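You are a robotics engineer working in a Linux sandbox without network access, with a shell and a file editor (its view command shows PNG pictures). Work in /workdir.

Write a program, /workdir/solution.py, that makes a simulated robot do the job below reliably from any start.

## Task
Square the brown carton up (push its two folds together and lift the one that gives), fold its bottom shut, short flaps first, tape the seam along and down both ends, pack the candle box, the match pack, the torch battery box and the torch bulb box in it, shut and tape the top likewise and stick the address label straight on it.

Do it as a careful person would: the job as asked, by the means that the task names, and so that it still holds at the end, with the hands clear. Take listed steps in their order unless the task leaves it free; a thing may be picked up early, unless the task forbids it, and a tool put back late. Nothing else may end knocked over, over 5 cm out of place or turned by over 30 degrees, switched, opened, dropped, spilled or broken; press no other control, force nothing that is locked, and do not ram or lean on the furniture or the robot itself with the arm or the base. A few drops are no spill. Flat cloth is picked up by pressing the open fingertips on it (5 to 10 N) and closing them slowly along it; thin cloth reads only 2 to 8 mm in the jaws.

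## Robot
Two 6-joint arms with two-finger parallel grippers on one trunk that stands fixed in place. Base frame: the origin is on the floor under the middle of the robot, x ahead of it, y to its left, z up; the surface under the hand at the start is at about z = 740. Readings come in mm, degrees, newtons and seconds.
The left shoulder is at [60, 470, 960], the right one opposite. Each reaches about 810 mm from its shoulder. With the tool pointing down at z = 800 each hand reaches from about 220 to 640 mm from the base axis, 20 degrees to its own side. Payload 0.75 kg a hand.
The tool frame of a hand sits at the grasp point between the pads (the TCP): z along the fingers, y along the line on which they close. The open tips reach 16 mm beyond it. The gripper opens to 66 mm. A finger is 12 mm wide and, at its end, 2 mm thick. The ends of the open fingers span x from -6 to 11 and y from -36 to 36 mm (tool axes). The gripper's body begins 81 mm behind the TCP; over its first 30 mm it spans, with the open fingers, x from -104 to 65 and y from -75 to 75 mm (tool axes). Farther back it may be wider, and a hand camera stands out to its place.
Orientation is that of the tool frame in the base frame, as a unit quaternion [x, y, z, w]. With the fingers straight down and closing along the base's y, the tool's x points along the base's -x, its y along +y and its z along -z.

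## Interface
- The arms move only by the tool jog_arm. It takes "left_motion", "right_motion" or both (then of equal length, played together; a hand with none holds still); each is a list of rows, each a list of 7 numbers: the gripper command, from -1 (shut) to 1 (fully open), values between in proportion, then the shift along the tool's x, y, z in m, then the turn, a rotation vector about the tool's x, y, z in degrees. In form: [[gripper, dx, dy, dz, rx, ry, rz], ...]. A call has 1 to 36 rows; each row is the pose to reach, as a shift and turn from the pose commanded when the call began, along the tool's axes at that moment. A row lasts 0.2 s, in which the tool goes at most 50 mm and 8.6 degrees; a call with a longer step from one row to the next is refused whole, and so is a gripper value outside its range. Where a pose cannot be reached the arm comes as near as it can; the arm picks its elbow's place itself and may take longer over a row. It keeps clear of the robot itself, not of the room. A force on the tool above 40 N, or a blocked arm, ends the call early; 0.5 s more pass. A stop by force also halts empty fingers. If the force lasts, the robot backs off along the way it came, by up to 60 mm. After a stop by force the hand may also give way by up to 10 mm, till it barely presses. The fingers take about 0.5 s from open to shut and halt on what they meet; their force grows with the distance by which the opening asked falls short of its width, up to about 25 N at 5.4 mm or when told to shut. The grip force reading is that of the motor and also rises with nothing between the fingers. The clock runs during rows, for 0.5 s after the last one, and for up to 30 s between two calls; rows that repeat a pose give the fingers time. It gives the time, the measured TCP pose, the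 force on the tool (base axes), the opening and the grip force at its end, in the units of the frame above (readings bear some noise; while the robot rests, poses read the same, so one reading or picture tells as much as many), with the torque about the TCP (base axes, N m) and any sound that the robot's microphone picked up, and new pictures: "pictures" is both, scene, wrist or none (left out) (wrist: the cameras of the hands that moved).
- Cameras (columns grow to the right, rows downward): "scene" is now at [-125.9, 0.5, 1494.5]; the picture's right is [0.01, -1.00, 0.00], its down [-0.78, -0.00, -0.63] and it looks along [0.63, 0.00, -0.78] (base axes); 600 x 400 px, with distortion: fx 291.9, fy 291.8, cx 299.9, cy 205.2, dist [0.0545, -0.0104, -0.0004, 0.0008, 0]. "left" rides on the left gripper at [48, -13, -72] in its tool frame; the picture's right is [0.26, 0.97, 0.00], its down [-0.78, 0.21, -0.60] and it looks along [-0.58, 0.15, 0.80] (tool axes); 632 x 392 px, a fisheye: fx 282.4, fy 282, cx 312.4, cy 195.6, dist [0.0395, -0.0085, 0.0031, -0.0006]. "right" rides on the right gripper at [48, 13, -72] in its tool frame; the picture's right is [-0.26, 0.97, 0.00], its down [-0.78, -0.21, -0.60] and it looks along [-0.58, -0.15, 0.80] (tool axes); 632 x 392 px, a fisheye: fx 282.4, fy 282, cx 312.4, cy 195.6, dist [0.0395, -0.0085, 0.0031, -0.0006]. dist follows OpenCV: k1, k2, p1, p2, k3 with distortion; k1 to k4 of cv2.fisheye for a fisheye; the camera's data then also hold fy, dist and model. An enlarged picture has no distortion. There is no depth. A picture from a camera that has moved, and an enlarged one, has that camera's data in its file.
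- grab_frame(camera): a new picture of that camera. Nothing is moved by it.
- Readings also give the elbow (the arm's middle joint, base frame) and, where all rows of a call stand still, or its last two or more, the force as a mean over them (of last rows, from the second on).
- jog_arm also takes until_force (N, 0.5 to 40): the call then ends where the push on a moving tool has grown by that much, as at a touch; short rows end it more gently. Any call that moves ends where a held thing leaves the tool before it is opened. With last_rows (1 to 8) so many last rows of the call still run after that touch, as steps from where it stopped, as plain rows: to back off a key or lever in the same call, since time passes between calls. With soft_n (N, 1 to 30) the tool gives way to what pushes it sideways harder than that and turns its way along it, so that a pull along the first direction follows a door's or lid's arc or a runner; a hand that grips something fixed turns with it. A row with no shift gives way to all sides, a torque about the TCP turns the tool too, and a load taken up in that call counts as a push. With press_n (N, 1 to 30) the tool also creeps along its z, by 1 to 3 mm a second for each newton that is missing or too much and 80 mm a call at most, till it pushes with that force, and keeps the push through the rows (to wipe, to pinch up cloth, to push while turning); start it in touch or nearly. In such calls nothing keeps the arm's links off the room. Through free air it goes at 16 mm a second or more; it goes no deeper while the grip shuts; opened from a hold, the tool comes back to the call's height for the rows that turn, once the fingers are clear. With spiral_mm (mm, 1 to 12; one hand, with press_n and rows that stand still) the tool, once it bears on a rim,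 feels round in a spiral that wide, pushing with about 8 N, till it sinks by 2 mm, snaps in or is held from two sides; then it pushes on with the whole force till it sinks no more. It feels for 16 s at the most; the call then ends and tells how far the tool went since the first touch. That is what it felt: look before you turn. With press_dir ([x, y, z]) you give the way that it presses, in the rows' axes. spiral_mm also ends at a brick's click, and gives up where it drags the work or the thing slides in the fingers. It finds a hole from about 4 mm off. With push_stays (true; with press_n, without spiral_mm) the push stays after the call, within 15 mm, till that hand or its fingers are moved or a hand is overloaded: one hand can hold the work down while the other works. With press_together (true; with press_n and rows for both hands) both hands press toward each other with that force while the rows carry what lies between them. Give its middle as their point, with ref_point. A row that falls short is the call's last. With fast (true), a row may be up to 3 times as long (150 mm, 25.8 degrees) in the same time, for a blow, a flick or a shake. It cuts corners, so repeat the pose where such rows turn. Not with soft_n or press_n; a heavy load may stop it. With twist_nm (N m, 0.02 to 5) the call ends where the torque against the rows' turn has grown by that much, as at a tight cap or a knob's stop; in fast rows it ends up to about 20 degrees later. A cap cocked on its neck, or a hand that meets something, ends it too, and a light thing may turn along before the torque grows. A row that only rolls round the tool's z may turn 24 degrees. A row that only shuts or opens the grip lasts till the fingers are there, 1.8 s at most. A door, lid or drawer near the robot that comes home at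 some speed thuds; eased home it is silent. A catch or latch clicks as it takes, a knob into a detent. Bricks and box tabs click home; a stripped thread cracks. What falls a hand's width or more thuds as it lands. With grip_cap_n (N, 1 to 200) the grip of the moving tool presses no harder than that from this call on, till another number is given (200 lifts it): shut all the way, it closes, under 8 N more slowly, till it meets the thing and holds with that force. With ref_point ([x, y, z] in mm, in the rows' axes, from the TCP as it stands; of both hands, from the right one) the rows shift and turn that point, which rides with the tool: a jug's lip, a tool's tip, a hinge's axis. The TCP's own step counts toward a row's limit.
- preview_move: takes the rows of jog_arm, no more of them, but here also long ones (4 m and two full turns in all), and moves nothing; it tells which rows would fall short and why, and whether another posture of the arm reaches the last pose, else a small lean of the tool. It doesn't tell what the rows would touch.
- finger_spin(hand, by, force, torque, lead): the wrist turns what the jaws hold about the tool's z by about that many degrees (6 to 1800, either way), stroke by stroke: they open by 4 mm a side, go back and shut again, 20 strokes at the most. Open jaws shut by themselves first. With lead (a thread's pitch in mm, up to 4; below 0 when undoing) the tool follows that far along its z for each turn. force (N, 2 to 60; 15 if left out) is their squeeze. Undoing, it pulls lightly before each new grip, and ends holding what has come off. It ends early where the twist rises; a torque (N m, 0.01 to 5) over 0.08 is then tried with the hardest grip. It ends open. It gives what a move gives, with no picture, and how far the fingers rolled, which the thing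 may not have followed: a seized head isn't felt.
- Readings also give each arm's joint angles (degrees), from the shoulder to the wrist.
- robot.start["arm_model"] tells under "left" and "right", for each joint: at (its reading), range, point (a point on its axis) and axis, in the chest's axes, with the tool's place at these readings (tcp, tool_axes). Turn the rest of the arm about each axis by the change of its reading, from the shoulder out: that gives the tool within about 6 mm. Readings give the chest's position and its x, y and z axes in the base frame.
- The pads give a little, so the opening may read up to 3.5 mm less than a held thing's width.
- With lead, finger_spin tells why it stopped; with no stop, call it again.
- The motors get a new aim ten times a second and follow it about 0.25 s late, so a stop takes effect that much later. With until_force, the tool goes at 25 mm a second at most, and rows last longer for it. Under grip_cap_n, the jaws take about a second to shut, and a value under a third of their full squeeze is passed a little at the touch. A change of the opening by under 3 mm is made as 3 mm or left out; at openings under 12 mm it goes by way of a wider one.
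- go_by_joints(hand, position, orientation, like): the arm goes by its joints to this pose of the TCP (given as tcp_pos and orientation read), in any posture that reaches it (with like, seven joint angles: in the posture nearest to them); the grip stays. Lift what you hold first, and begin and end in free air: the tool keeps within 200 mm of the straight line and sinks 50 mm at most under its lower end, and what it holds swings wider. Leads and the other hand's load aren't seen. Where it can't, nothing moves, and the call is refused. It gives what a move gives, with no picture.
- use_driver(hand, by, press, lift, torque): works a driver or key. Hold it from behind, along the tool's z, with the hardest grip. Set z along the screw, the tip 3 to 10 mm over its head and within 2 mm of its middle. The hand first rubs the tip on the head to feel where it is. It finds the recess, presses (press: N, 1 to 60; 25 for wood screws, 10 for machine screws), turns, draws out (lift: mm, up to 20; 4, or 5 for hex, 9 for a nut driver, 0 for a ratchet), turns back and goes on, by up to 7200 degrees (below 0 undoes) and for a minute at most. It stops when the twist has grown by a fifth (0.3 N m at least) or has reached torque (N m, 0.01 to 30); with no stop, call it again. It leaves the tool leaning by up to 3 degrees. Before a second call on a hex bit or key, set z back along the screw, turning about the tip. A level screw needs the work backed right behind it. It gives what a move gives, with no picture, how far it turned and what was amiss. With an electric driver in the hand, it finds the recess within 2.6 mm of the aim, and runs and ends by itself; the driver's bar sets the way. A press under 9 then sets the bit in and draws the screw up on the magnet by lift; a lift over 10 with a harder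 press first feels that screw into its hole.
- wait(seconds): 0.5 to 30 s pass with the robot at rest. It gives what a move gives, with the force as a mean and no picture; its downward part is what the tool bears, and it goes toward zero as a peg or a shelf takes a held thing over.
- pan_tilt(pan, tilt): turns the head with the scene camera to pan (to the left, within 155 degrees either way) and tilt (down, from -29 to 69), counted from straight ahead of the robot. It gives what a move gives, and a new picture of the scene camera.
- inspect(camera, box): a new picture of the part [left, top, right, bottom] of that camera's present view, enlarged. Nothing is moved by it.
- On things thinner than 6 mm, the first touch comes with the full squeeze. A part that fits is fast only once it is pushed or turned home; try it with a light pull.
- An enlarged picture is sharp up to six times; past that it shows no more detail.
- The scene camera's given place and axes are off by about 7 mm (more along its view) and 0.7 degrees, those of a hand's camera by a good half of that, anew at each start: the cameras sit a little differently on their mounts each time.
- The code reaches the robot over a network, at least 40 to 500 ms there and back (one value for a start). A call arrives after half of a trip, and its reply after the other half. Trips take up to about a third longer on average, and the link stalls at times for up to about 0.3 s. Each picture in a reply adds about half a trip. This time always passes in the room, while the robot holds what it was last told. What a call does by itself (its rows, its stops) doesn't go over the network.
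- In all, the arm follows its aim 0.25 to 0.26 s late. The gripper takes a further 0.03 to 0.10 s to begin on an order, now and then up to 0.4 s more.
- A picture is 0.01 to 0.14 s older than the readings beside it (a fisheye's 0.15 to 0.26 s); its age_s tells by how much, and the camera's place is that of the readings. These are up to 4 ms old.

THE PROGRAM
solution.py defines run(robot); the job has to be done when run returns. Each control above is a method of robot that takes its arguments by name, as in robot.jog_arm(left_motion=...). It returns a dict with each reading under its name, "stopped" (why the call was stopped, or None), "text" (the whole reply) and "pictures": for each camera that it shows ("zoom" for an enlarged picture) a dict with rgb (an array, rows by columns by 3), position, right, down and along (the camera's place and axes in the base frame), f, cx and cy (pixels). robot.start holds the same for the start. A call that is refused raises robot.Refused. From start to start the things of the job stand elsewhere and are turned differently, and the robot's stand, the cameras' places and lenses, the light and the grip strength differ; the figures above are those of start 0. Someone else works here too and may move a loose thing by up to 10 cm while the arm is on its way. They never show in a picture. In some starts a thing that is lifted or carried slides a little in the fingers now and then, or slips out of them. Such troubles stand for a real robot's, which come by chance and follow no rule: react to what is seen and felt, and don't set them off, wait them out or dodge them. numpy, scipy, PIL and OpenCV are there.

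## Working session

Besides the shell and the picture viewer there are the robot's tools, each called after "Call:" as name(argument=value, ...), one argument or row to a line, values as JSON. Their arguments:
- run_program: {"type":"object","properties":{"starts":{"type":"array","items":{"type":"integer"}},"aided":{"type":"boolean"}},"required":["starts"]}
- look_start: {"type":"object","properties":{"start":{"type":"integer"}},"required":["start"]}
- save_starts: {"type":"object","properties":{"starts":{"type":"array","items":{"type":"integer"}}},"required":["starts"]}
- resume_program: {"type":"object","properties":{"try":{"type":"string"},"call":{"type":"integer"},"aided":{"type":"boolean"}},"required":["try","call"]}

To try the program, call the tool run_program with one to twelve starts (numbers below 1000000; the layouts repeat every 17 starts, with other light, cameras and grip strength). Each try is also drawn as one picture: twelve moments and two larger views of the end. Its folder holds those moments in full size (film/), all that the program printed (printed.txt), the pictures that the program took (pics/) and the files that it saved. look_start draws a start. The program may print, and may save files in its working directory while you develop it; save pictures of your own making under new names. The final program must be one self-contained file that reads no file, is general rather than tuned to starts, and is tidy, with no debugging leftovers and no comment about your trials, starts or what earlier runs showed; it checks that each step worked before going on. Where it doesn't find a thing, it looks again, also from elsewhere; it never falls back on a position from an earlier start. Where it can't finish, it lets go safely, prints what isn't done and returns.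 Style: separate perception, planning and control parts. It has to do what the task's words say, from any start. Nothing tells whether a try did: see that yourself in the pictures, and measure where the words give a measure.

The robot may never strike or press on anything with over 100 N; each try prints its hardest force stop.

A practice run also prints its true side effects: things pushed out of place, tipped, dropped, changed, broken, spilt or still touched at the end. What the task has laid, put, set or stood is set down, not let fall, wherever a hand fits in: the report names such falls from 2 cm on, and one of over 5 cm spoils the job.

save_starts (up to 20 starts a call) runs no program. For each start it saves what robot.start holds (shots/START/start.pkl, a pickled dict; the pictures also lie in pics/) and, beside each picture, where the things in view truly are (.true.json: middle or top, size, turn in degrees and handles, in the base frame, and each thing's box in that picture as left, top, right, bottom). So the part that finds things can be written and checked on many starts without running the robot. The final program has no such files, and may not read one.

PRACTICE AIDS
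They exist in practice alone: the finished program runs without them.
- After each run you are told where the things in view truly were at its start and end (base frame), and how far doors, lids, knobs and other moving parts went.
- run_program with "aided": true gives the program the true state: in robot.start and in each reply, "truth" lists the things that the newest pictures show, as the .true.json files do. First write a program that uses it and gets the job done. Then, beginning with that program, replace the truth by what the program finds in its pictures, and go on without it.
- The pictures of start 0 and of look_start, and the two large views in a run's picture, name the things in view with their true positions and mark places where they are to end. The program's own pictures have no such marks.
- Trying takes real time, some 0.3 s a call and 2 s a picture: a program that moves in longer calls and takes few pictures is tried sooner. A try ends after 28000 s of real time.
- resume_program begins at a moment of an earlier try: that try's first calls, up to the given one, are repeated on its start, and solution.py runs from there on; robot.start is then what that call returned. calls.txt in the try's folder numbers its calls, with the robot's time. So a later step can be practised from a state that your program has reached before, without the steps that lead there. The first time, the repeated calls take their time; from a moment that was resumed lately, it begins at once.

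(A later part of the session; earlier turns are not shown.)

```bash
cd /workdir && cat src/45_tape.py src/50_gun.py src/55_label.py dev/common.py s.sh b.sh v.sh rep.py st.py
```

```text
# --------------------------------------------------------------- steps: tape

ROLLER = 12.        # radius of the tape gun's roller
HALF_SEAM = 118.    # from the middle of the closed carton to the outside of an end wall
TAPE_FORCE = 5.5    # N on the roller

# The gun's axes run from its handle to its roller, towards its blade and, as it lies, up.
ROLLER_ON_GUN = vec(141.5, -50.5, 0)    # from the gun's middle
GRASP_ON_GUN = vec(-180, 32, -3)        # from the roller
GUN_HELD = tilt(0, 48, 180)             # the gun settles in the jaws until its handle meets the palm
ROLLER_IN_HAND = -GUN_HELD.T @ GRASP_ON_GUN


class Taping:
    """Runs the gun in the right hand up the right end wall, along the seam and down the left end wall.

    The roller's place is (s, z): along the seam and above the top. The gun's slope is how far it
    leans, with its handle behind the roller (positive) or ahead of it."""

    def __init__(self, control, top, way):
        self.control, self.arm, self.top, self.way = control, control.right, top, way
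        self.across, self.aside, self.level = np.cross(way, Z), 0., ROLLER

    def pose(self, s, z, slope):
        nose = sin(slope) * self.way - cos(slope) * Z
        blade = -sin(slope) * Z - cos(slope) * self.way
        G = np.column_stack([nose, blade, np.cross(nose, blade)])
        return self.top + s * self.way + z * Z + self.aside * self.across + G @ GRASP_ON_GUN, G @ GUN_HELD

    def place(self):
        d = self.arm.point(ROLLER_IN_HAND) - self.top
        return d @ self.way, d[2]

    def roll(self, s, z, slope, towards, force=TAPE_FORCE):
        """Moves the roller to a place while it pushes; returns where it got to."""
        self.arm.push = force * towards, ROLLER_IN_HAND
        cut = self.control.move({self.arm: [self.pose(s, z, slope)]}, speed=4, turn=2.5, free=False)
        log('   roll %.0f %.0f %.0f' % (s, z, slope), '-> %.1f %.1f y %.1f' % (*self.place(), (self.arm.point(ROLLER_IN_HAND) - self.top) @ np.cross(self.way, Z)), ii(self.arm.force), 'w %.1f' % self.arm.width)
        if cut:
            raise Failed(f'the tape gun was stopped: {cut}')
        self.aside -= .5 * (self.arm.point(ROLLER_IN_HAND) - self.top) @ self.across
        return self.place()

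    def up_right_wall(self, slope=40):
        wall = -HALF_SEAM - ROLLER
        self.control.reach({self.arm: [self.pose(wall - 45, 0, slope), self.pose(wall - 30, -62, slope)]}, speed=12, turn=4)
        self.control.reach({self.arm: [self.pose(wall - 20, -62, slope)]}, speed=5)
        if not self.control.creep(self.arm, self.way, 40, ROLLER_IN_HAND):
            raise Failed('the roller did not meet the right wall')
        wall = self.place()[0]
        for height in (-62, -58, -44, -30, -16):
            s, z = self.roll(wall, height, slope, self.way)
            if s > wall + 16:
                raise Failed('the carton gave way to the roller')
        pressed, height = s, -10
        while s < pressed + 7:
            height += 3
            s, z = self.roll(wall, height, slope, self.way)
            if height > 30:
                raise Failed('the roller did not get over the top edge')
        self.arm.goal = self.pose(s, z, slope)
        self.level = self.roll(s + 5, z - 3, slope, -Z, 2)[1]
        for slope, force in ((30, 3), (18, 4), (6, 5)):
            self.level = self.roll(s + 7, self.level, slope, -Z, force)[1]

    def along_top(self, end, start_slope, end_slope):
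        start = self.place()[0]
        count = int((end - start) / 20) + 1
        for k in np.arange(1, count + 1) / count:
            slope = start_slope + (end_slope - start_slope) * k
            _, z = self.roll(start + (end - start) * k, self.level, slope, -Z)
            if abs(z - self.level) > 12:
                raise Failed('the roller left the top')
            self.level = z

    def down_left_wall(self):
        """The blade would catch the edge, so the gun swings round it in the air. Raising the handle cuts the tape."""
        s, z = self.place()
        self.aside = 0.
        clear = HALF_SEAM + ROLLER + 23
        self.control.go({self.arm: [self.pose(s + 8, z + 18, -10), self.pose(clear - 15, z + 22, -45),
                                    self.pose(clear, z + 10, -70)]}, speed=10, turn=4)
        self.control.reach({self.arm: [self.pose(clear, z - 20, -70)]}, speed=8)
        if not self.control.creep(self.arm, -self.way, 45, ROLLER_IN_HAND):
            raise Failed('the roller did not meet the left wall')
        wall = self.place()[0]
        for depth, slope in ((20, -70), (24, -70), (40, -70), (56, -67), (72, -63), (72, -56), (72, -48), (72, -40)):
            s, z = self.roll(wall, self.level - depth, slope, -self.way, TAPE_FORCE if slope < -60 else 4)
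            if s < wall - 20:
                raise Failed('the carton gave way to the roller')
        self.aside = 0.
        self.control.go({self.arm: [self.pose(wall + 40, z, -50), self.pose(wall + 40, 50, -50)]}, speed=10)


def gun_grasp(gun, lean=28):
    G = rot(Z, gun.yaw)
    return gun.at(0, 0, 29) + G @ (ROLLER_ON_GUN + GRASP_ON_GUN), G @ tilt(0, lean, 180)


def holds_gun(arm):
    return 17 < arm.width < 27


def take_gun(job):
    control, arm = job.control, job.control.right
    for _ in range(5):
        before = job.gun
        control.travel(arm, shifted(gun_grasp(before), Z * 80), TABLE + 160, .5)
        job.gun = job.see(GunModel(), before, [control.left])
        if control.is_parked(arm) or not job.gun.is_near(before, 12, 8):
            continue
        pose = gun_grasp(job.gun)
        control.reach({arm: [shifted(pose, Z * 45)]}, within=1.5, speed=15)
        if not control.move({arm: [pose]}, speed=8, free=False) and arm.error()[2] < 6:
            control.grip(arm, -1, 5, grip_cap_n=FULL_GRIP); arms('gun', arm)
            if holds_gun(arm):
                control.move({arm: [shifted(pose, Z * 270)]}, speed=20); arms('gun', arm)
            if holds_gun(arm):
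                return
        control.grip(arm, .5)
        control.lift_off(arm, Z * 80)
    raise Failed('the tape gun could not be picked up')


def lay_gun(job):
    control, arm, gun = job.control, job.control.right, job.gun
    control.move({arm: arm.swing(shifted(gun_grasp(gun, 40), Z * 230))}, speed=20, turn=5)
    control.reach({arm: [shifted(gun_grasp(gun, 40), Z * 70)]}, speed=15)
    control.move({arm: [shifted(gun_grasp(gun, 36), Z * 30), shifted(gun_grasp(gun), Z * 3)]},
                 speed=5, turn=2, free=False, pause=2)
    control.grip(arm, .6)
    control.go({arm: [shifted(arm.pose, Z * 60), shifted(gun_grasp(gun), Z * 200)]}, speed=15)


def tape_seam(job):
    """Begins with the left fingers holding both long flaps down; they make way once the tape holds them."""
    control, left, right = job.control, job.control.left, job.control.right
    take_gun(job)
    carton = job.see_standing(held=True)
    taping = Taping(control, carton.at(0, 0, job.height + 2), -carton.e1)
    control.go({right: right.swing(taping.pose(-190, 50, 10))}, speed=20, turn=5); log(tline())
    control.lean(left, 18)
    taping.up_right_wall(); peek(taping.top, 60)
    taping.along_top(-25, 6, 0); peek(taping.top, 60)
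    control.lift_off(left, Z * 50 + taping.way * 20)
    beside = holding_down(job, 5, 54, -47)
    control.go({left: [(*pose, -1) for pose in left.swing(shifted(beside, vec(-5, 130, 50)))]})
    taping.along_top(40, 0, -5)
    hold_down(job, beside, 16)
    taping.along_top(100, -5, -10); peek(taping.top, 60)
    taping.down_left_wall(); peek(taping.top, 60)
    let_go(job)
    control.go({right: [taping.pose(100, 90, -20), taping.pose(-150, 110, 0)]}, speed=15, turn=4)
    lay_gun(job); peek(taping.top - Z * 30, 50); peek(job.gun.centre, 60)


# -------------------------------------------------------------- steps: label

LABEL_DIP = 20          # how far the fingers point below level
LABEL_HELD = -40        # the fingertips' place along the label, whose first 23 mm stand out over the feeder


def at_label(label, height, back=0):
    """The left hand with its jaws above and below the near end of a label that lies at a height."""
    return by_tip(label.at(0, LABEL_HELD - back, height), tilt(label.yaw + 90, 90 - LABEL_DIP, 90))


def take_label(job):
    control, arm = job.control, job.control.left
    for _ in range(4):
        job.label = job.see(LabelModel(), job.label)
        before = at_label(job.label, LABEL[2], 45)
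        control.travel(arm, before, job.travel_height, .2)
        control.reach({arm: [before]}, within=1.5)
        control.move({arm: [at_label(job.label, LABEL[2])]}, speed=8, free=False, pause=1); arms('at', arm); peek(job.label.at(0, 0, 75), 35)
        control.grip(arm, -1, 5, grip_cap_n=FULL_GRIP); arms('shut', arm); peek(job.label.at(0, 0, 75), 35)
        for up, back in ((10, 3), (30, 15), (60, 40), (130, 60)):
            control.move({arm: [at_label(job.label, LABEL[2] + up, back)]}, speed=8, free=False); arms('up', arm); peek(arm.point() + job.label.e2 * 40, 35); log(RB.truth.get('address label'), RB.truth.get('label feeder', {}).get('centre'))
        return

# ---- development aids
import pickle, base64
np.set_printoptions(precision=1, suppress=True, linewidth=200)
def ii(v): return '(' + ','.join('%d' % round(x) for x in v) + ')'
class Counted:
    def __init__(s, robot, n): s.r = robot; s.n = n; s.start = robot.start; s.Refused = robot.Refused; s.truth = {}; s.scene = None; s.note(robot.start)
    def note(s, r):
        s.reply = r
        if r.get('truth'): s.truth = {t['name'].replace('brown carton ', ''): t for t in r['truth']}
    def __getattr__(s, name):
        def f(**k):
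            r = getattr(s.r, name)(**k); s.note(r)
            s.n += 1
            if r.get('stopped') or 'short by' in r['text']: log('  !#%d' % s.n, str(r.get('stopped'))[:110], [l[:140] for l in r['text'].split('\n') if 'short by' in l])
            if r.get('sound'): log('  SOUND #%d' % s.n, r['sound'])
            if 'pan_tilt' == name: s.scene = r['pictures']['scene']
            return r
        return f
LOG = open('log.txt', 'w')
def log(*a, **k): print(*a, **k, file=LOG, flush=True)
def begin(robot, make):
    global RB
    if STATE is None:
        RB = Counted(robot, CALL0); return make(RB)
    n, job = pickle.loads(base64.b64decode(STATE)); RB = Counted(robot, n)
    Arm.lead = np.zeros(3); Site.carton = None
    return restore(job)
def restore(d):
    if isinstance(d, tuple) and len(d) == 3 and d[0] == 'OBJ':
        if d[2] is None: return MADE[d[1][1]]
        o = object.__new__(globals()[d[1][0]]); MADE[d[1][1]] = o; o.__dict__.update({k: restore(v) for k, v in d[2].items()}); return o
    if isinstance(d, str) and d == 'ROBOT': return RB
    if isinstance(d, dict): return {k: restore(v) for k, v in d.items()}
    if isinstance(d, list): return [restore(v) for v in d]
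    return d
MADE = {}
def flat(o, seen):
    if isinstance(o, Counted): return 'ROBOT'
    if type(o).__name__ in globals() and hasattr(o, '__dict__') and not callable(o):
        key = (type(o).__name__, id(o))
        if key in seen: return ('OBJ', key, None)
        seen.add(key); return ('OBJ', key, {k: flat(v, seen) for k, v in o.__dict__.items()})
    if isinstance(o, dict): return {k: flat(v, seen) for k, v in o.items()}
    if isinstance(o, list): return [flat(v, seen) for v in o]
    return o
def mark(tag, job):
    pickle.dump((RB.n, flat(job, set())), open('state_%s.pkl' % tag, 'wb')); log('== %s @%d' % (tag, RB.n))
def tline():
    o = []
    for n, t in sorted(RB.truth.items()):
        if 'moves' in t:
            if t['now'] != 0: o.append('%s=%d' % (''.join(x[0] for x in n.split()), t['now']))
        elif n == 'brown carton' or 'gun' in n: o.append('%s %s y%d t%s' % (n.split()[-1], ii(t['centre']), t.get('yaw'), t.get('tilt')))
    return '; '.join(o)
def peek(p, half=55, tag=''):
    if RB.scene is None: RB.scene = RB.grab_frame(camera='scene')['pictures']['scene']
    c = RB.scene; d = np.array(p, float) - c['position']
    u = c['cx'] + c['f'] * (d @ c['right']) / (d @ c['along']); v = c['cy'] + c['f'] * (d @ c['down']) / (d @ c['along'])
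    u = min(max(u, half * 1.5), 600 - half * 1.5); v = min(max(v, half), 400 - half)
    RB.inspect(camera='scene', box=[int(x) for x in (u - half * 1.5, v - half, u + half * 1.5, v + half)]); log('   [%s]' % tag, tline())
def arms(tag, *a):
    log('#%d %s' % (RB.n, tag), ' | '.join('%s p%s e%s F%s w%.1f' % (x.side[0], ii(x.pose[0]), ii(x.error()), ii(x.force), x.width) for x in a))
def guarded(f):
    def run(robot):
        try: f(robot)
        except Exception:
            import traceback; log(traceback.format_exc()[-700:])
    return run
def side_look(c, target, at, az):
    d = unit(target - at); lean = 90 + np.degrees(np.arcsin(d[2])) - 17
    R = tilt(azimuth(d) + az, lean); return at - R @ vec(48, -13, -72), R
def wpeek(side, p, half=50):
    a = getattr(CTL, side); R = a.pose[1]; sg = 1 if side == 'left' else -1
    o = a.pose[0] + R @ vec(48, -13 * sg, -72); r = R @ vec(.26 * sg, .97, 0); dn = R @ vec(-.78, .21 * sg, -.6); al = R @ vec(-.58, .15 * sg, .8)
    d = unit(p - o); th = np.arccos(d @ al); k = 282 * th / np.sin(th); u = 312 + k * (d @ r); v = 196 + k * (d @ dn)
    u = min(max(u, half * 1.5), 632 - half * 1.5); v = min(max(v, half), 392 - half)
    RB.inspect(camera=side, box=[int(x) for x in (u - half * 1.5, v - half, u + half * 1.5, v + half)])
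def tcarton():
    t = RB.truth['brown carton']; return t
def tframe():
    RB.grab_frame(camera='scene'); t = RB.truth['brown carton']; i = RB.truth.get('inside')
    return Frame(vec(*t['centre']) + 82 * heading(t['yaw'] + 90), t['yaw'])
def tnow():
    RB.grab_frame(camera='scene'); t = RB.truth['brown carton']; i = RB.truth.get('inside', {}); return '%s y%d t%d in %s' % (ii(t['centre']), t['yaw'], t['tilt'], ii(i.get('top', [0])))
SEEN = [0]
def seen(view, model, values, outline, stray):
    im = np.uint8(np.clip(view.rgb * 118, 0, 255)); w, n = view.outline(model.shape(values))
    if len(n):
        for p in w @ view.project(np.vstack(model.shape(values))): cv2.circle(im, tuple(np.int32(p * 16)), 16, (255, 0, 255), -1, shift=4)
    cv2.imwrite('s%04d.jpg' % RB.n, im[..., ::-1])
    t = RB.truth.get({'tape gun': 'red tape gun', 'carton': 'brown carton'}.get(model.name, model.name))
    log('   #%d see %s %s q%.2f %.2f' % (RB.n, model.name, ii(values), outline, stray), '|', tline() if model.name == 'carton' else t and '%s %s t%s' % (ii(t['centre']), t['yaw'], t['tilt']))
def peek(p, half=55, tag=''):
    v = JOB().eyes.look([np.array([p])], half * 2.9); cv2.imwrite('s%04d.jpg' % RB.n, np.uint8(np.clip(v.rgb * 118, 0, 255))[..., ::-1]); log('   #%d [%s]' % (RB.n, tag), tline())
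def JOB(): return THE_JOB
def play(robot, *steps):
    global THE_JOB
    THE_JOB = job = begin(robot, lambda r: Job(Control(r)))
    if STATE is None: mark('surveyed', job); log('work', job.site.work.centre, job.site.table.min(0), job.site.table.max(0))
    for step in steps: step(job); mark(step.__name__, job)

def tnow():
    RB.grab_frame(camera='scene'); return ' '.join(x for x in tline().split('; ') if not x.startswith(('gun', 'bw', 'rw')) and x.split('=')[-1] not in ('0', '1', '-1'))

def resync(job):
    for a in (job.control.left, job.control.right): job.control.settle(a); a.trim *= 0

def leaflet(job):
    peek(job.label.at(0, 0, 60), 30); peek(vec(660,-230,830),60); peek(vec(660,-330,790),30)
#!/bin/bash
# s.sh "step,step" [RUN TAG]
cd /workdir; printf '@guarded\ndef run(robot): play(robot, %s)\n' "$1" > dev/m.py; ./b.sh m $2 $3
#!/bin/bash
# b.sh NAME [CALL0 | RUN TAG]
cd /workdir; cat src/*.py dev/common.py > solution.py
if [ -n "$3" ]; then python3 - "$2" "$3" >> solution.py <<'P'
import sys,glob,base64,pickle
f=glob.glob('runs/%s*/state_%s.pkl'%(sys.argv[1],sys.argv[2]))[0]; d=open(f,'rb').read()
print('STATE=%r'%base64.b64encode(d)); print(f.split('/')[1],pickle.loads(d)[0],file=sys.stderr)
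P
else echo "STATE=None; CALL0=${2:-0}" >> solution.py; fi
cat dev/$1.py >> solution.py; python3 -m py_compile solution.py
#!/bin/bash
# [R=run] [N= W=] v.sh COLS SCALE K [SKIP]: log + montage of the last K own pictures of the last run
cd /workdir; d=$(ls -d runs/${R}* | tail -1); cut -c1-${W:-190} $d/log.txt | tail -${N:-60}
[ -n "$1" ] && python3 - $1 $2 $(ls $d/s*.jpg | head -n -${4:-0} | tail -$3) <<'E'
import sys,cv2
exec(open('k.py').read())
mont([cv2.putText(cv2.imread(f),f[-8:-4],(4,24),0,.8,(0,255,255),2)[...,::-1] for f in sys.argv[3:]],int(sys.argv[1]),float(sys.argv[2]))
E
def rep(f,*pairs):
    import glob
    f=glob.glob('/workdir/src/%s*'%f)[0] if f[0].isdigit() else f
    s=open(f).read()
    for a,b in zip(pairs[::2],pairs[1::2]):
        assert a in s,(f,a); s=s.replace(a,b)
    open(f,'w').write(s)
def cut(f,a,b,new):
    import glob
    f=glob.glob('/workdir/src/%s*'%f)[0] if f[0].isdigit() else f
    s=open(f).read(); i=s.index(a); j=s.index(b,i+1) if b else len(s)
    open(f,'w').write(s[:i]+new+s[j:])
import sys
exec(open('k.py').read()); STATE=None; RB=None
exec(open('dev/common.py').read().replace("open('log.txt', 'w')","open('/dev/null','w')"))
def state(run,tag):
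    n,job=pickle.load(open(glob.glob('runs/%s*/state_%s.pkl'%(run,tag))[0],'rb')); return restore(job)
import json
def pic(f,job):
    d=json.load(open(f.replace('.png','.json'))); d={k:(np.array(v) if isinstance(v,list) else v) for k,v in d.items()}; d['rgb']=cv2.imread(f)[...,::-1]; return View(d,job.eyes.mount,job.eyes.white)
```

```bash
cd /workdir && cat src/39_boxes.py src/40_square.py
```

```text
# ------------------------------------------------------------ the job's steps

class Job:
    """The robot, and where the things were last seen."""

    def __init__(self, control):
        self.control = control
        control.park(control.right, control.left)
        self.eyes = Eyes(control)
        self.eyes.calibrate()
        self.gun, self.label = self.see(GunModel()), self.see(LabelModel())
        self.site = Site(self.eyes.table_top(), Block(Frame(self.label.at(0, 14), self.label.yaw), (122, 146, 76)))
        for name in BOXES:
            self.see_box(name)
        self.carton, self.opening = None, 2.        # how far the walls of the lying carton stand up
        self.height, self.flaps = None, None        # of the standing carton: its upper creases and flaps
        self.travel_height = 900

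    def see(self, model, expected=None, busy=()):
        values = self.eyes.find(model, expected and (*expected.centre[:2], expected.yaw), busy)
        return Frame(values, values[2])

    def see_box(self, name):
        known = self.site.boxes.get(name)
        self.site.boxes[name] = Block(self.see(BoxModel(name, self.gun), known and known.frame), BOXES[name])
        return self.site.boxes[name]

    def see_lying(self, model):
        values = self.eyes.find(model, self.carton and (*self.carton.centre[:2], self.carton.yaw, self.opening, 0))
        self.carton, self.opening = Frame(values, values[2]), values[3]
        return self.carton

    def see_standing(self, held=False, **flaps):
        """Looks at the standing carton; flaps names those that have been bent since, with their angles."""
        carton = self.carton
        self.flaps.update(flaps)
        model = StandingModel(self.height, [5] + [10 if angle < 70 else 1 for angle in self.flaps.values()])
        busy = (self.control.left, self.control.right) if held else ()
        values = self.eyes.find(model, (*carton.centre[:2], carton.yaw, carton.skew, *self.flaps.values()), busy)
        self.carton, self.flaps = Frame(values, *values[2:4]), dict(zip(WALLS, values[4:]))
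        return self.carton


def holds(arm, box):
    return box.size[0] - 6 < arm.width < box.size[0] + 4


def take_box(job, name, grasp):
    """Picks a box up unless it has been moved while the hand was on its way; returns whether it is held."""
    control, arm, before = job.control, getattr(job.control, grasp.side), job.site.boxes[name]
    control.park(control.other(arm))
    control.travel(arm, shifted(grasp.taking(before), Z * 70), job.travel_height, 1)
    box = job.see_box(name)
    if not box.frame.is_near(before.frame, 10, 8):
        return False
    control.travel(arm, shifted(grasp.taking(box), Z * 70), job.travel_height, 1)
    control.reach({arm: [shifted(grasp.taking(box), Z * 35)]}, within=1.5, speed=15)
    if not control.move({arm: [grasp.taking(box)]}, speed=8, free=False) and arm.error()[2] < 6:
        control.move({arm: [(*grasp.taking(box), -1), grasp.holding(box)]}, turn=3, free=False, pause=6, grip_cap_n=BOX_GRIP)
        arms('took ' + name, arm)
        if holds(arm, box):
            return True
    control.grip(arm, 1)
    control.lift_off(arm, Z * 70)
    control.park(arm)
    job.see_box(name)
    return False


def carry(job, arm, box, pose, height):
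    """Brings the held box over a pose at this height and sets it down there; returns whether it arrived."""
    control = job.control
    way = arm.way_over(pose, height)
    control.move({arm: way}, speed=22)
    if not holds(arm, box) or np.linalg.norm(arm.pose[0] - way[-1][0]) > 20:
        control.grip(arm, 1)
        return False
    control.reach({arm: [shifted(pose, Z * min(60, height - pose[0][2]))]}, within=1.5, speed=15)
    control.move({arm: [shifted(pose, Z * 15)]}, speed=10, free=False)
    control.move({arm: [pose]}, speed=5, free=False, pause=1); arms('set', arm)
    arrived = holds(arm, box) and abs(arm.error()[2]) < 14
    control.grip(arm, min(1, (box.size[0] + 7) / 33 - 1))
    control.move({arm: [shifted(arm.goal, Z * 45)]}, speed=10, free=False)
    return arrived


def transfer(job, name, grasp, place):
    """Tries to move a box to another place on the table."""
    site, arm = job.site, getattr(job.control, grasp.side)
    if not take_box(job, name, grasp):
        return
    box, there = site.boxes[name], Block(place, site.boxes[name].size)
    way = [Block(box.frame.towards(place, k), (box.size[1], box.size[1], 1)) for k in np.linspace(0, 1, 9)]
    height = 95 if any(site.feeder.gap(step) < 0 for step in way) else 55
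    pose = shifted(grasp.holding(there), Z * 1)
    site.boxes[name] = there
    if not carry(job, arm, box, pose, pose[0][2] + height):
        job.control.park(arm)
        job.see_box(name)


def drag_box(job, name):
    """Slides a box under the fingertips to where a hand may take it."""
    control, (side, shift) = job.control, job.site.plan_drag(name)
    arm, box = getattr(control, side), job.site.boxes[name]
    control.park(control.other(arm))
    control.travel(arm, shifted(dragging(side, box), Z * 30), job.travel_height, -1)
    if job.see_box(name).frame.is_near(box.frame, 10, 20) and not control.is_parked(arm):
        control.reach({arm: [shifted(dragging(side, box), Z * 10)]})
        control.press(arm, 4)
        control.shift(arm, shift, speed=8, free=False)
        control.lift_off(arm, Z * 80)
        job.site.boxes[name] = Block(Frame(box.frame.centre + shift, box.frame.yaw), box.size)
        job.see_box(name)


def move_aside(job, names):
    """Moves one of these boxes, if one can be moved."""
    site = job.site
    for name in names:
        if site.plan_clearing(name):
            return transfer(job, name, *site.plan_clearing(name))
    for name in names:
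        if name not in site.at_relay() and site.plan_drag(name):
            return drag_box(job, name)
    raise Failed(f'the {names[0]} cannot be moved out of the way')


def clear_work_place(job):
    """Moves the boxes that lie where the carton will be handled."""
    for _ in range(14):
        names = job.site.in_the_way()
        if not names:
            return job.control.park(job.control.right, job.control.left)
        move_aside(job, sorted(names, key=lambda name: -job.site.boxes[name].frame.centre[1]))
    raise Failed('the work place could not be cleared')


def put_in(job, name, grasp):
    """Tries to lower a box into the carton with the right hand; returns whether it is in."""
    control, arm, (s, t, support, _) = job.control, job.control.right, PACKING[name]
    if not take_box(job, name, grasp):
        return False
    carton, box = job.see_standing(held=True), job.site.boxes[name]
    place = Frame(carton.at(s, t), carton.yaw + 90 - 90 * grasp.end)
    pose = shifted(grasp.holding(Block(place, box.size)), Z * (support + 3))
    arrived = carry(job, arm, box, pose, TABLE + UPRIGHT + FLAP + 50)
    control.park(arm, height=990); peek(carton.at(0, 0, 60), 45); log(name, ii(carton.local(vec(*RB.truth[name]['centre']))), RB.truth[name]['yaw'] - carton.yaw, RB.truth[name]['tilt']) if name in RB.truth else 0
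    if not arrived:
        job.see_box(name)
    return arrived


def pack_box(job, name):
    """The left hand brings a box within reach of the right one, which packs it."""
    site = job.site
    for _ in range(10):
        site.carton = job.carton
        if site.plan_packing(name):
            if put_in(job, name, site.plan_packing(name)):
                del site.boxes[name]
                return
        elif site.plan_relay(name):
            transfer(job, name, *site.plan_relay(name))
        else:
            move_aside(job, [name])
    raise Failed(f'the {name} did not get into the carton')


def pack(job):
    for name in sorted(PACKING, key=lambda name: (name not in LOWER_LAYER, name not in job.site.at_relay())):
        pack_box(job, name)


LOWER_TIP = vec(3.5, -33, 16)       # of the open hand that is rolled by a quarter turn


def drag_blank(job):
    """Slides the flat carton under the fingertips to where both hands can work on it."""
    control, target, flat = job.control, job.site.blank, LyingModel(play=(.5, .5))
    for _ in range(7):
        blank = job.see_lying(flat)
        if blank.is_near(target, 18, 7):
            return

        def hand(arm, s):
            point = blank.at(s, 0, 40)
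            return by_tip(point, tilt(azimuth(point - SHOULDER[arm.side]), 45 if arm is control.left else 15))

        spots, to = {control.right: 200, control.left: -75}, target
        if freedom('left', hand(control.left, -75)) < 10:
            spots, to = {control.right: 80}, Frame(target.centre, blank.yaw)
        for arm, s in spots.items():
            control.travel(arm, hand(arm, s), job.travel_height, -1)
        if not job.see_lying(flat).is_near(blank, 12, 5):
            continue
        for arm, s in spots.items():
            control.travel(arm, hand(arm, s), job.travel_height)
            control.shift(arm, Z * -18)
            control.press(arm, 6)
        way = [blank.towards(to, k) for k in np.linspace(0, 1, 6)]
        control.move({arm: [shifted(arm.goal, frame.at(s, 0) - blank.at(s, 0)) for frame in way]
                      for arm, s in spots.items()}, speed=8, free=False); arms('dragged', *spots)
        for arm in spots:
            control.lift_off(arm, Z * 110)
        job.carton = to
    raise Failed('the flat carton could not be slid into place')


def rising_fold(carton, opening, radius=160):
    """The fold that rises as the lying carton opens."""
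    return carton.at(115 + radius * cos(opening), 0, 3.5 + radius * sin(opening))


def lifting(carton, point, lean=25):
    return by_tip(point, tilt(carton.yaw + 180, lean, 90), LOWER_TIP)


def squeeze_folds(job):
    """Pushes the right fold towards the left one, which the left fingers stop, and lifts it until it gives.
    The thin edges of the fingertips meet both folds at half their height, where they give most easily."""
    control, left, right = job.control, job.control.left, job.control.right

    def stop(height):
        return by_tip(job.carton.at(-124, 0, height), tilt(job.carton.yaw, 38, -90))

    blank = job.carton
    control.travel(right, lifting(blank, blank.at(288, 0, 45)), job.travel_height, 1)
    control.travel(left, stop(45), job.travel_height, -1)
    if not job.see_lying(LyingModel(play=(.5, .5))).is_near(blank, 15, 6):
        return False
    blank = job.carton
    control.reach({left: [stop(8)], right: [lifting(blank, blank.at(286, 0, 9))]}, speed=12, within=1.5)
    control.press(left, 5); log('down', left.point(), right.point(LOWER_TIP))
    control.shift(right, blank.e1 * -28, speed=5, free=False); arms('push', left, right); log(blank.local(right.point(LOWER_TIP)))
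    for step in [blank.e1 * -14 + Z * 28] + [blank.e1 * -7 + Z * 2] * 6:
        if control.shift(right, step, speed=4, free=False):
            break
        arms('more', left, right); log(blank.local(right.point(LOWER_TIP)))
        values = job.eyes.check(LyingModel(play=(10, 5)), (*blank.centre[:2], blank.yaw, 8, 2))
        if values is not None and values[3] > 8:
            job.carton = Frame(values, values[2])
            return True
    return False


def overbend(job):
    """Takes the fold that gave up and over, so far beyond upright that the walls spring back to square."""
    control, left, right, carton = job.control, job.control.left, job.control.right, job.carton

    def reached():
        s, _, z = carton.local(right.point(LOWER_TIP)) - carton.local(rising_fold(carton, 0, 0))
        return np.degrees(np.arctan2(z, s))

    def press_on(opening, force):
        """Moves on along the arc while pressing on the wall, which keeps the carton from sliding."""
        start = reached()
        inward = rising_fold(carton, 0, 0) - rising_fold(carton, (start + opening) / 2)
        right.goal = right.pose
        control.shift(right, rising_fold(carton, opening) - rising_fold(carton, start), speed=4, free=False, pause=3,
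                      press_n=force, press_dir=[float(x) for x in right.order[1].T @ unit(inward)])
        arms('arc %d' % reached(), left, right); peek(carton.at(30, 0, 70), 66)

    control.go({right: [lifting(carton, rising_fold(carton, opening, radius), lean)
                        for opening, radius, lean in ((25, 145, 28), (45, 150, 32), (60, 153, 35), (75, 156, 35))]},
               speed=8, free=False); arms('arc %d' % reached(), left, right); peek(carton.at(30, 0, 70), 66)
    press_on(90, 12)
    control.grip(right, right.grip, 4, press_n=14, press_dir=(right.order[1].T @ -Z).tolist(), push_stays=True)
    control.lift_off(left, Z * 30 - carton.e1 * 20)
    control.go({left: [shifted(left.pose, Z * 170 - carton.e1 * 150)]})
    press_on(108, 12)
    start, start_pose = rising_fold(carton, reached()), right.pose

    def onward(*places):
        return [shifted(start_pose, rising_fold(carton, *place) - start) for place in places]

    control.move({right: onward((120, 158), (130, 158), (136, 158))}, speed=6, free=False); arms('arc %d' % reached(), right); peek(carton.at(30, 0, 70), 66)
    control.go({right: onward((125, 164), (110, 170), (90, 178), (75, 230))}, speed=10, free=False)
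    control.settle(right)
    job.opening = 85


def square_up(job):
    control = job.control
    for _ in range(4):
        drag_blank(job)
        if squeeze_folds(job):
            overbend(job)
        else:
            control.lift_off(control.right, job.carton.e1 * 30)
            control.lift_off(control.left, Z * 40)
        control.park(control.right, control.left)
        job.see_lying(LyingModel())
        if job.opening > 70:
            return
    raise Failed('the carton could not be squared up')
```

```bash
cd /workdir && cat src/41_turn.py src/42_flaps.py
```

```text
# ------------------------------------------------- steps: turning the carton

def rolled(frame, angle, length, clearance=0):
    """Middle and axes of a tube of this length that is rolled away from the robot over its long edges."""
    height = HALF_WIDE * abs(sin(angle)) + length / 2 * abs(cos(angle)) + clearance
    return frame.at(0, 0, height), rot(Z, frame.yaw) @ rot(X, -angle)


def quarter_turn(start, end, first, length):
    return [rolled(start.towards(end, k), first + 90 * k, length, 8 if k < 1 else 2) for k in np.linspace(0, 1, 10)[1:]]


def stand_up(job, length=TUBE):
    """Pinches the upper near flap of the lying carton and rolls it up onto its far end at the work place."""
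    control, arm = job.control, job.control.right

    def hand(body, dip, back=0):
        R = body[1] @ rot(X, -dip)
        return body[0] + body[1] @ vec(0, 1 - HALF_WIDE, FLAP - length / 2) - (48 + back) * R[:, 2], R

    for _ in range(4):
        before = job.carton
        lying = Frame(before.at(80 * cos(job.opening), 0), before.yaw)
        body = rolled(lying, 90, length)
        control.travel(arm, hand(body, 16, 70), TABLE + 220, 1)
        if not job.see_lying(LyingModel(length)).is_near(before, 6, 4):
            continue
        control.reach({arm: [hand(body, 16, 70)]})
        control.move({arm: [hand(body, 16)]}, speed=10, free=False, pause=1)
        if control.pinch(arm):
            break
        control.grip(arm, 1)
        control.go({arm: [hand(body, 16, 70)]})
    else:
        raise Failed('the flap of the lying carton was missed')
    path = quarter_turn(lying, job.site.work, 90, length)
    control.go({arm: [hand(body, dip) for body, dip in zip(path, np.linspace(14, 0, 9))]}, speed=12, turn=5, free=False); arms('stood', arm)
    control.grip(arm, 0)
    control.lift_off(arm, Z * 80)
    job.carton = Frame(job.site.work.centre, job.site.work.yaw, 90 - job.opening)
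    job.height, job.flaps, job.travel_height = length - FLAP, dict.fromkeys(WALLS, 0), TABLE + length + 50
    job.see_standing()


def holding_down(job, s, t, turn):
    """The left fingertips on the closed carton, with the hand lying low beside it."""
    return by_tip(job.carton.at(s, t, job.height + 2), tilt(job.carton.yaw + turn, 70))


def hold_down(job, pose, force):
    control, arm = job.control, job.control.left
    control.travel(arm, shifted(pose, Z * 45), pose[0][2] + 50, -1)
    control.reach({arm: [shifted(pose, Z * 16)]})
    control.press(arm, force)
    if abs(arm.pose[0][2] - pose[0][2] - 4) > 12:
        raise Failed('the left hand did not come to rest on the carton')


def let_go(job):
    """The left hand leaves the top of the carton."""
    arm = job.control.left
    job.control.lift_off(arm, Z * 50)
    job.control.go({arm: [shifted(arm.pose, vec(-5, 170, 20))]})


def at_corner(body, length, s=97, back=0, slant=40):
    """The right hand at the right end of the near flap that the carton stands on."""
    R = body[1] @ tilt(180, 90 - slant)
    return body[0] + body[1] @ vec(s, 1 - HALF_WIDE, 30 - length / 2) - back * R[:, 2], R


def pinch_corner(job, length):
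    """The inner finger has to push the short flap aside, so the left hand holds the carton in line with it.
    A long flap that leans inward blocks the short one; swaying the carton on its flaps frees it."""
    control, left, right = job.control, job.control.left, job.control.right
    for _ in range(4):
        job.see_standing()
        hold_down(job, holding_down(job, -60, -50, -22), 20)
        body = rolled(job.see_standing(held=True), 0, length)
        outside = at_corner(body, length, 150, 15)
        control.travel(right, outside, TABLE + 150, 0)
        control.reach({right: [outside]}, speed=15)
        control.move({right: [at_corner(body, length, s) for s in (140, 103)]}, speed=5, free=False, pause=1); arms('in', right, left); log(tnow())
        left.push, held = (-18 * Z, TIP), left.pose
        for sway in (4, 8, 12, 16, 0, -5, -10):
            if right.error() @ job.carton.e1 < 14:
                break
            control.go({left: [shifted(held, job.carton.e2 * sway)]}, speed=2, free=False, pause=1); arms('sway', right, left); log(tnow())
        control.track({right: at_corner(body, length)}, speed=5, pause=1); arms('in', right, left); log(tnow())
        if control.pinch(right):
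            job.see_standing(held=True)
            let_go(job)
            return control.park(left)
        control.grip(right, 0)
        control.go({right: [outside]})
        control.lift_off(left, Z * 50)
    raise Failed('the end of the near flap was missed')


def lay_over(job, lying, length):
    """Rolls the carton from its open end onto its back."""
    control, arm = job.control, job.control.right
    pinch_corner(job, length)
    path = quarter_turn(job.carton, lying, 0, length)
    control.go({arm: [at_corner(body, length) for body in path]}, speed=12, turn=5, free=False)
    control.grip(arm, .3)
    away = at_corner(path[-1], length, 110, 45, 20)
    control.go({arm: [away, shifted(away, Z * 60)]}, speed=15, turn=8)
    job.carton, job.opening = Frame(lying.at(-20, 0), lying.yaw), 90
    job.see_lying(LyingModel(length, (3, .5)))


def turn_over(job):
    """Turns the carton from its open end onto its taped one."""
    length = job.height + 2
    lay_over(job, Frame(job.site.work.centre + (10, -10, 0), -75), length)
    stand_up(job, length)


# ------------------------------------------------------------- steps: flaps

CREASE_MOMENT = 230     # N mm with which a flap resists being folded

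# Stations of the fingertips as they push a flap: its angle, how far up it and how far off its outer face.
SHORT_FOLD = (20, 68, 5), (40, 66, 5), (60, 60, 5), (80, 52, 5), (100, 50, 5), (114, 48, 5), (85, 48, 10), (50, 50, 60)
LONG_FOLD = (10, 68, 6), (25, 66, 6), (40, 62, 6), (55, 58, 6), (70, 55, 6), (88, 52, 6)
FLARE = ((0, 58, -25), (0, 58, -7), (-20, 58, -7), (-40, 58, -7), (-55, 58, -7), (-70, 58, -7), (-82, 58, -7),
         (-50, 58, -15), (-30, 100, -25), (-20, 150, -25))


class Push:
    """How a hand pushes a flap: its axes by the flap's angle, and its place along the crease."""

    def __init__(self, job, arm, side, axes, aside=0, grip=-1):
        self.job, self.arm, self.side, self.axes, self.aside, self.grip = job, arm, side, axes, aside, grip
        self.tip = TIP + Y * 16.5 * (grip + 1)

    def pose(self, angle, radius, off):
        crease, out, along = self.job.carton.crease(self.side, self.job.height)
        return by_tip(on_flap(crease + self.aside * along, out, angle, radius, off), self.axes(angle), self.tip)

    def force(self, angle, radius, off):
        """What the fingertips exert at a station."""
        out = self.job.carton.crease(self.side, 0)[1]
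        bent = np.clip((angle - self.job.flaps[self.side]) / 20, -1, 1) * (abs(off) < 8)
        return -(out * cos(angle) + Z * sin(angle)) * bent * CREASE_MOMENT / radius


class Fork(Push):
    """A hand that has a flap between its jaws and turns with it; it leans along the crease."""

    def __init__(self, job, arm, side, lean=0, aside=0):
        def axes(angle):
            _, out, along = job.carton.crease(side, 0)
            return rot(np.cross(out, Z), 1.1 * angle) @ tilt(azimuth(along), lean)

        super().__init__(job, arm, side, axes, aside)
        self.grip = .5


def come_to_flaps(job, stations):
    """The hands come over their stations, {push: station}, look again and go down to them."""
    control = job.control

    def over(push):
        return raised(push.arm.side, push.pose(*stations[push]), job.travel_height)

    for _ in range(4):
        before = job.carton
        for push in stations:
            control.travel(push.arm, over(push), job.travel_height, push.grip)
        if job.see_standing().is_near(before, 15, 8):
            break
    for push in stations:
        if control.is_parked(push.arm):
            control.travel(push.arm, over(push), job.travel_height)
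    control.reach({push.arm: [over(push), push.pose(*station)] for push, station in stations.items()}, speed=15)


def pinch_flap(job, fork, radius):
    control, arm = job.control, fork.arm
    for _ in range(3):
        come_to_flaps(job, {fork: (job.flaps[fork.side], 100, 0)})
        control.move({arm: [fork.pose(job.flaps[fork.side], radius, 0)]}, speed=10, free=False)
        if control.pinch(arm):
            return
        control.grip(arm, fork.grip)
    raise Failed(f'the {fork.side} flap was missed')


def push_flaps(job, pushes, stations, backing=None):
    """Takes hands through stations; another arm may back the carton from the opposite side meanwhile."""
    backed = {backing: backing.goal} if backing else {}
    for station in stations:
        poses = {push.arm: push.pose(*station) for push in pushes}
        for push in pushes:
            push.arm.push = push.force(*station), push.tip
        if backing:
            backing.push = pushes[0].force(*station) * (-.7, -.7, 0), TIP
        job.control.track(poses | backed, speed=8); log('  ', ii(station), [(ii(job.carton.local(a.pose[0]) - job.carton.local(p[0])), round(a.force[2])) for a, p in (poses | backed).items()], tnow())


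def lock_tube(job):
    """A push on a flap would shear the open tube flat. Bent inward in the jaws, the first flap holds it square."""
    control, arm = job.control, job.control.right
    fork = Fork(job, arm, 'right')
    pinch_flap(job, fork, 51)
    control.go({arm: [shifted(fork.pose(angle, 51, 0), Z * -angle / 15) for angle in (10, 20, 30, 44, 44, 44, 30, 20)]},
               turn=4, free=False)
    control.grip(arm, .3)
    control.go({arm: [fork.pose(20, 115, 0)]})
    job.flaps['right'] = 20


def straddling(job, side, height, width, outside):
    """The right hand with a short wall between its fingers, the outer one so far outside it."""
    crease, out, along = job.carton.crease(side, job.height)
    point = crease + out * (outside - width / 2) + 28 * along + height * Z
    return *by_tip(point, tilt(job.carton.yaw + 90, 25)), width / 33 - 1


def crease_short_flap(job, side):
    """The jaws take a wall and its half-folded flap between them and close, after which the flap stays level."""
    control, arm = job.control, job.control.right
    arm.push = -4 * Z, TIP
    control.go({arm: [straddling(job, side, 0, 66, 17), straddling(job, side, -12, 66, 15), straddling(job, side, -30, 66, 6)]},
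               speed=6, free=False); arms('crease', arm)
    if arm.error()[2] > 12:
        raise Failed(f'the fingers did not get round the {side} wall')
    for width in (40, 26, 19):
        control.move({arm: [straddling(job, side, -30, width, 2)]}, speed=8, free=False, pause=1)
    arms('crease', arm); peek(job.carton.at(0, 0, job.height), 60)
    job.flaps[side] = 88


def leave_short_flap(job, side):
    arm = job.control.right
    arm.push = None
    job.control.move({arm: [straddling(job, side, -30, 60, 6)]}, free=False, pause=2)
    job.control.go({arm: [straddling(job, side, 110, 66, 8)]}, speed=15, free=False)


def fold_short_flaps(job):
    """One hand folds a flap while the other keeps the carton from sliding."""
    control, left, right = job.control, job.control.left, job.control.right
    first = Push(job, right, 'right', lambda _: tilt(job.carton.yaw + 90, 25), 28, grip=1)
    lean = 46 if job.flaps['near'] > -20 else 25     # the hand must pass over upright long flaps
    second = Push(job, left, 'left', lambda _: tilt(job.carton.yaw, lean, 180), 10)
    come_to_flaps(job, {first: (min(job.flaps['right'], 10), 68, 30), second: (0, 68, 30)})
    control.go({left: [second.pose(0, 28, 14), second.pose(4, 28, 5)]}, speed=10, free=False)
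    push_flaps(job, [first], SHORT_FOLD[:4], backing=left)
    control.go({left: [second.pose(0, 68, 40)]})
    job.see_standing(held=True, right=80)
    crease_short_flap(job, 'right')
    job.see_standing(held=True)
    job.flaps['left'] = 0
    control.reach({left: [second.pose(0, 68, 20)]})
    push_flaps(job, [second], SHORT_FOLD)
    control.park(left)
    job.see_standing(held=True, left=70)
    leave_short_flap(job, 'right')
    control.travel(right, straddling(job, 'left', 110, 66, 15), job.travel_height)
    job.see_standing(held=True)
    control.reach({right: [straddling(job, 'left', height, 66, 15) for height in (110, 45)]}, speed=15)
    crease_short_flap(job, 'left')
    leave_short_flap(job, 'left')


def close_long_flaps(job):
    """The left jaws keep the carton at the work place by its far flap while the right hand folds the near one.
    Then the left fingers fold the far flap, spread over the seam and hold both."""
    control, left, right = job.control, job.control.left, job.control.right
    fork = Fork(job, left, 'far', 52, -42)
    first = Push(job, right, 'near', lambda angle: tilt(job.carton.yaw + 90, np.interp(angle, (-40, 25), (10, 35)), -90), 8)
    second = Push(job, left, 'far', lambda _: tilt(job.carton.yaw - 20, 52), -35)
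    control.park(right)
    pinch_flap(job, fork, 56)
    control.go({left: [fork.pose(job.flaps['far'] * share, 56, 0) for share in (.75, .5, .25, 0)]}, turn=4, free=False)
    job.carton = job.site.work
    control.reach({left: [fork.pose(0, 56, 0)]}, speed=6, turn=2)
    job.flaps['far'], flared = 0, job.flaps['near']
    control.travel(right, first.pose(flared, 68, 40), job.travel_height, -1)
    job.see_standing(held=True)
    push_flaps(job, [first], [(angle, 68, 6) for angle in np.arange(flared - 5, 0, 18)] + [*LONG_FOLD], backing=left)
    control.press(right, 12)
    control.grip(left, 1)
    control.go({left: [fork.pose(0, 105, 0), (*second.pose(0, 105, 50), -1), second.pose(0, 64, 50)]}, speed=15)
    job.see_standing(held=True, near=90)
    push_flaps(job, [second], [(-10, 68, 6), *LONG_FOLD])
    control.press(left, 5); arms('pressed', left, right); log(job.carton.local(left.point()), job.carton.local(right.point()))
    carton, R = job.see_standing(held=True, far=90), second.axes(90)
    across = R[:, 1] * np.sign(R[:, 1] @ carton.e2)
    middle = left.point() - across * carton.local(left.point())[1] / (across @ carton.e2)
    left.push = -4 * Z, TIP
    control.go({left: [(*by_tip(middle, rot(np.cross(across, Z), -8) @ R), .5)]}, speed=5, free=False, pause=3)
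    control.go({left: [by_tip(middle, R)]}, free=False)
    control.press(left, 14); arms('hold', left); log(job.carton.local(left.point()))
    control.lift_off(right, Z * 80 - carton.e2 * 20)
    control.park(right)
    job.see_standing(held=True)


def flare(job):
    """Bends both long top flaps outward at once, so that a hand fits between them."""
    control, yaw = job.control, job.carton.yaw
    pushes = [Push(job, control.right, 'near', lambda _: tilt(yaw + 90, 25)),
              Push(job, control.left, 'far', lambda _: tilt(yaw - 12, 45))]
    come_to_flaps(job, dict.fromkeys(pushes, FLARE[0]))
    push_flaps(job, pushes, FLARE[1:])
    control.park(control.right, control.left)
    job.see_standing(near=-42, far=-42)
```

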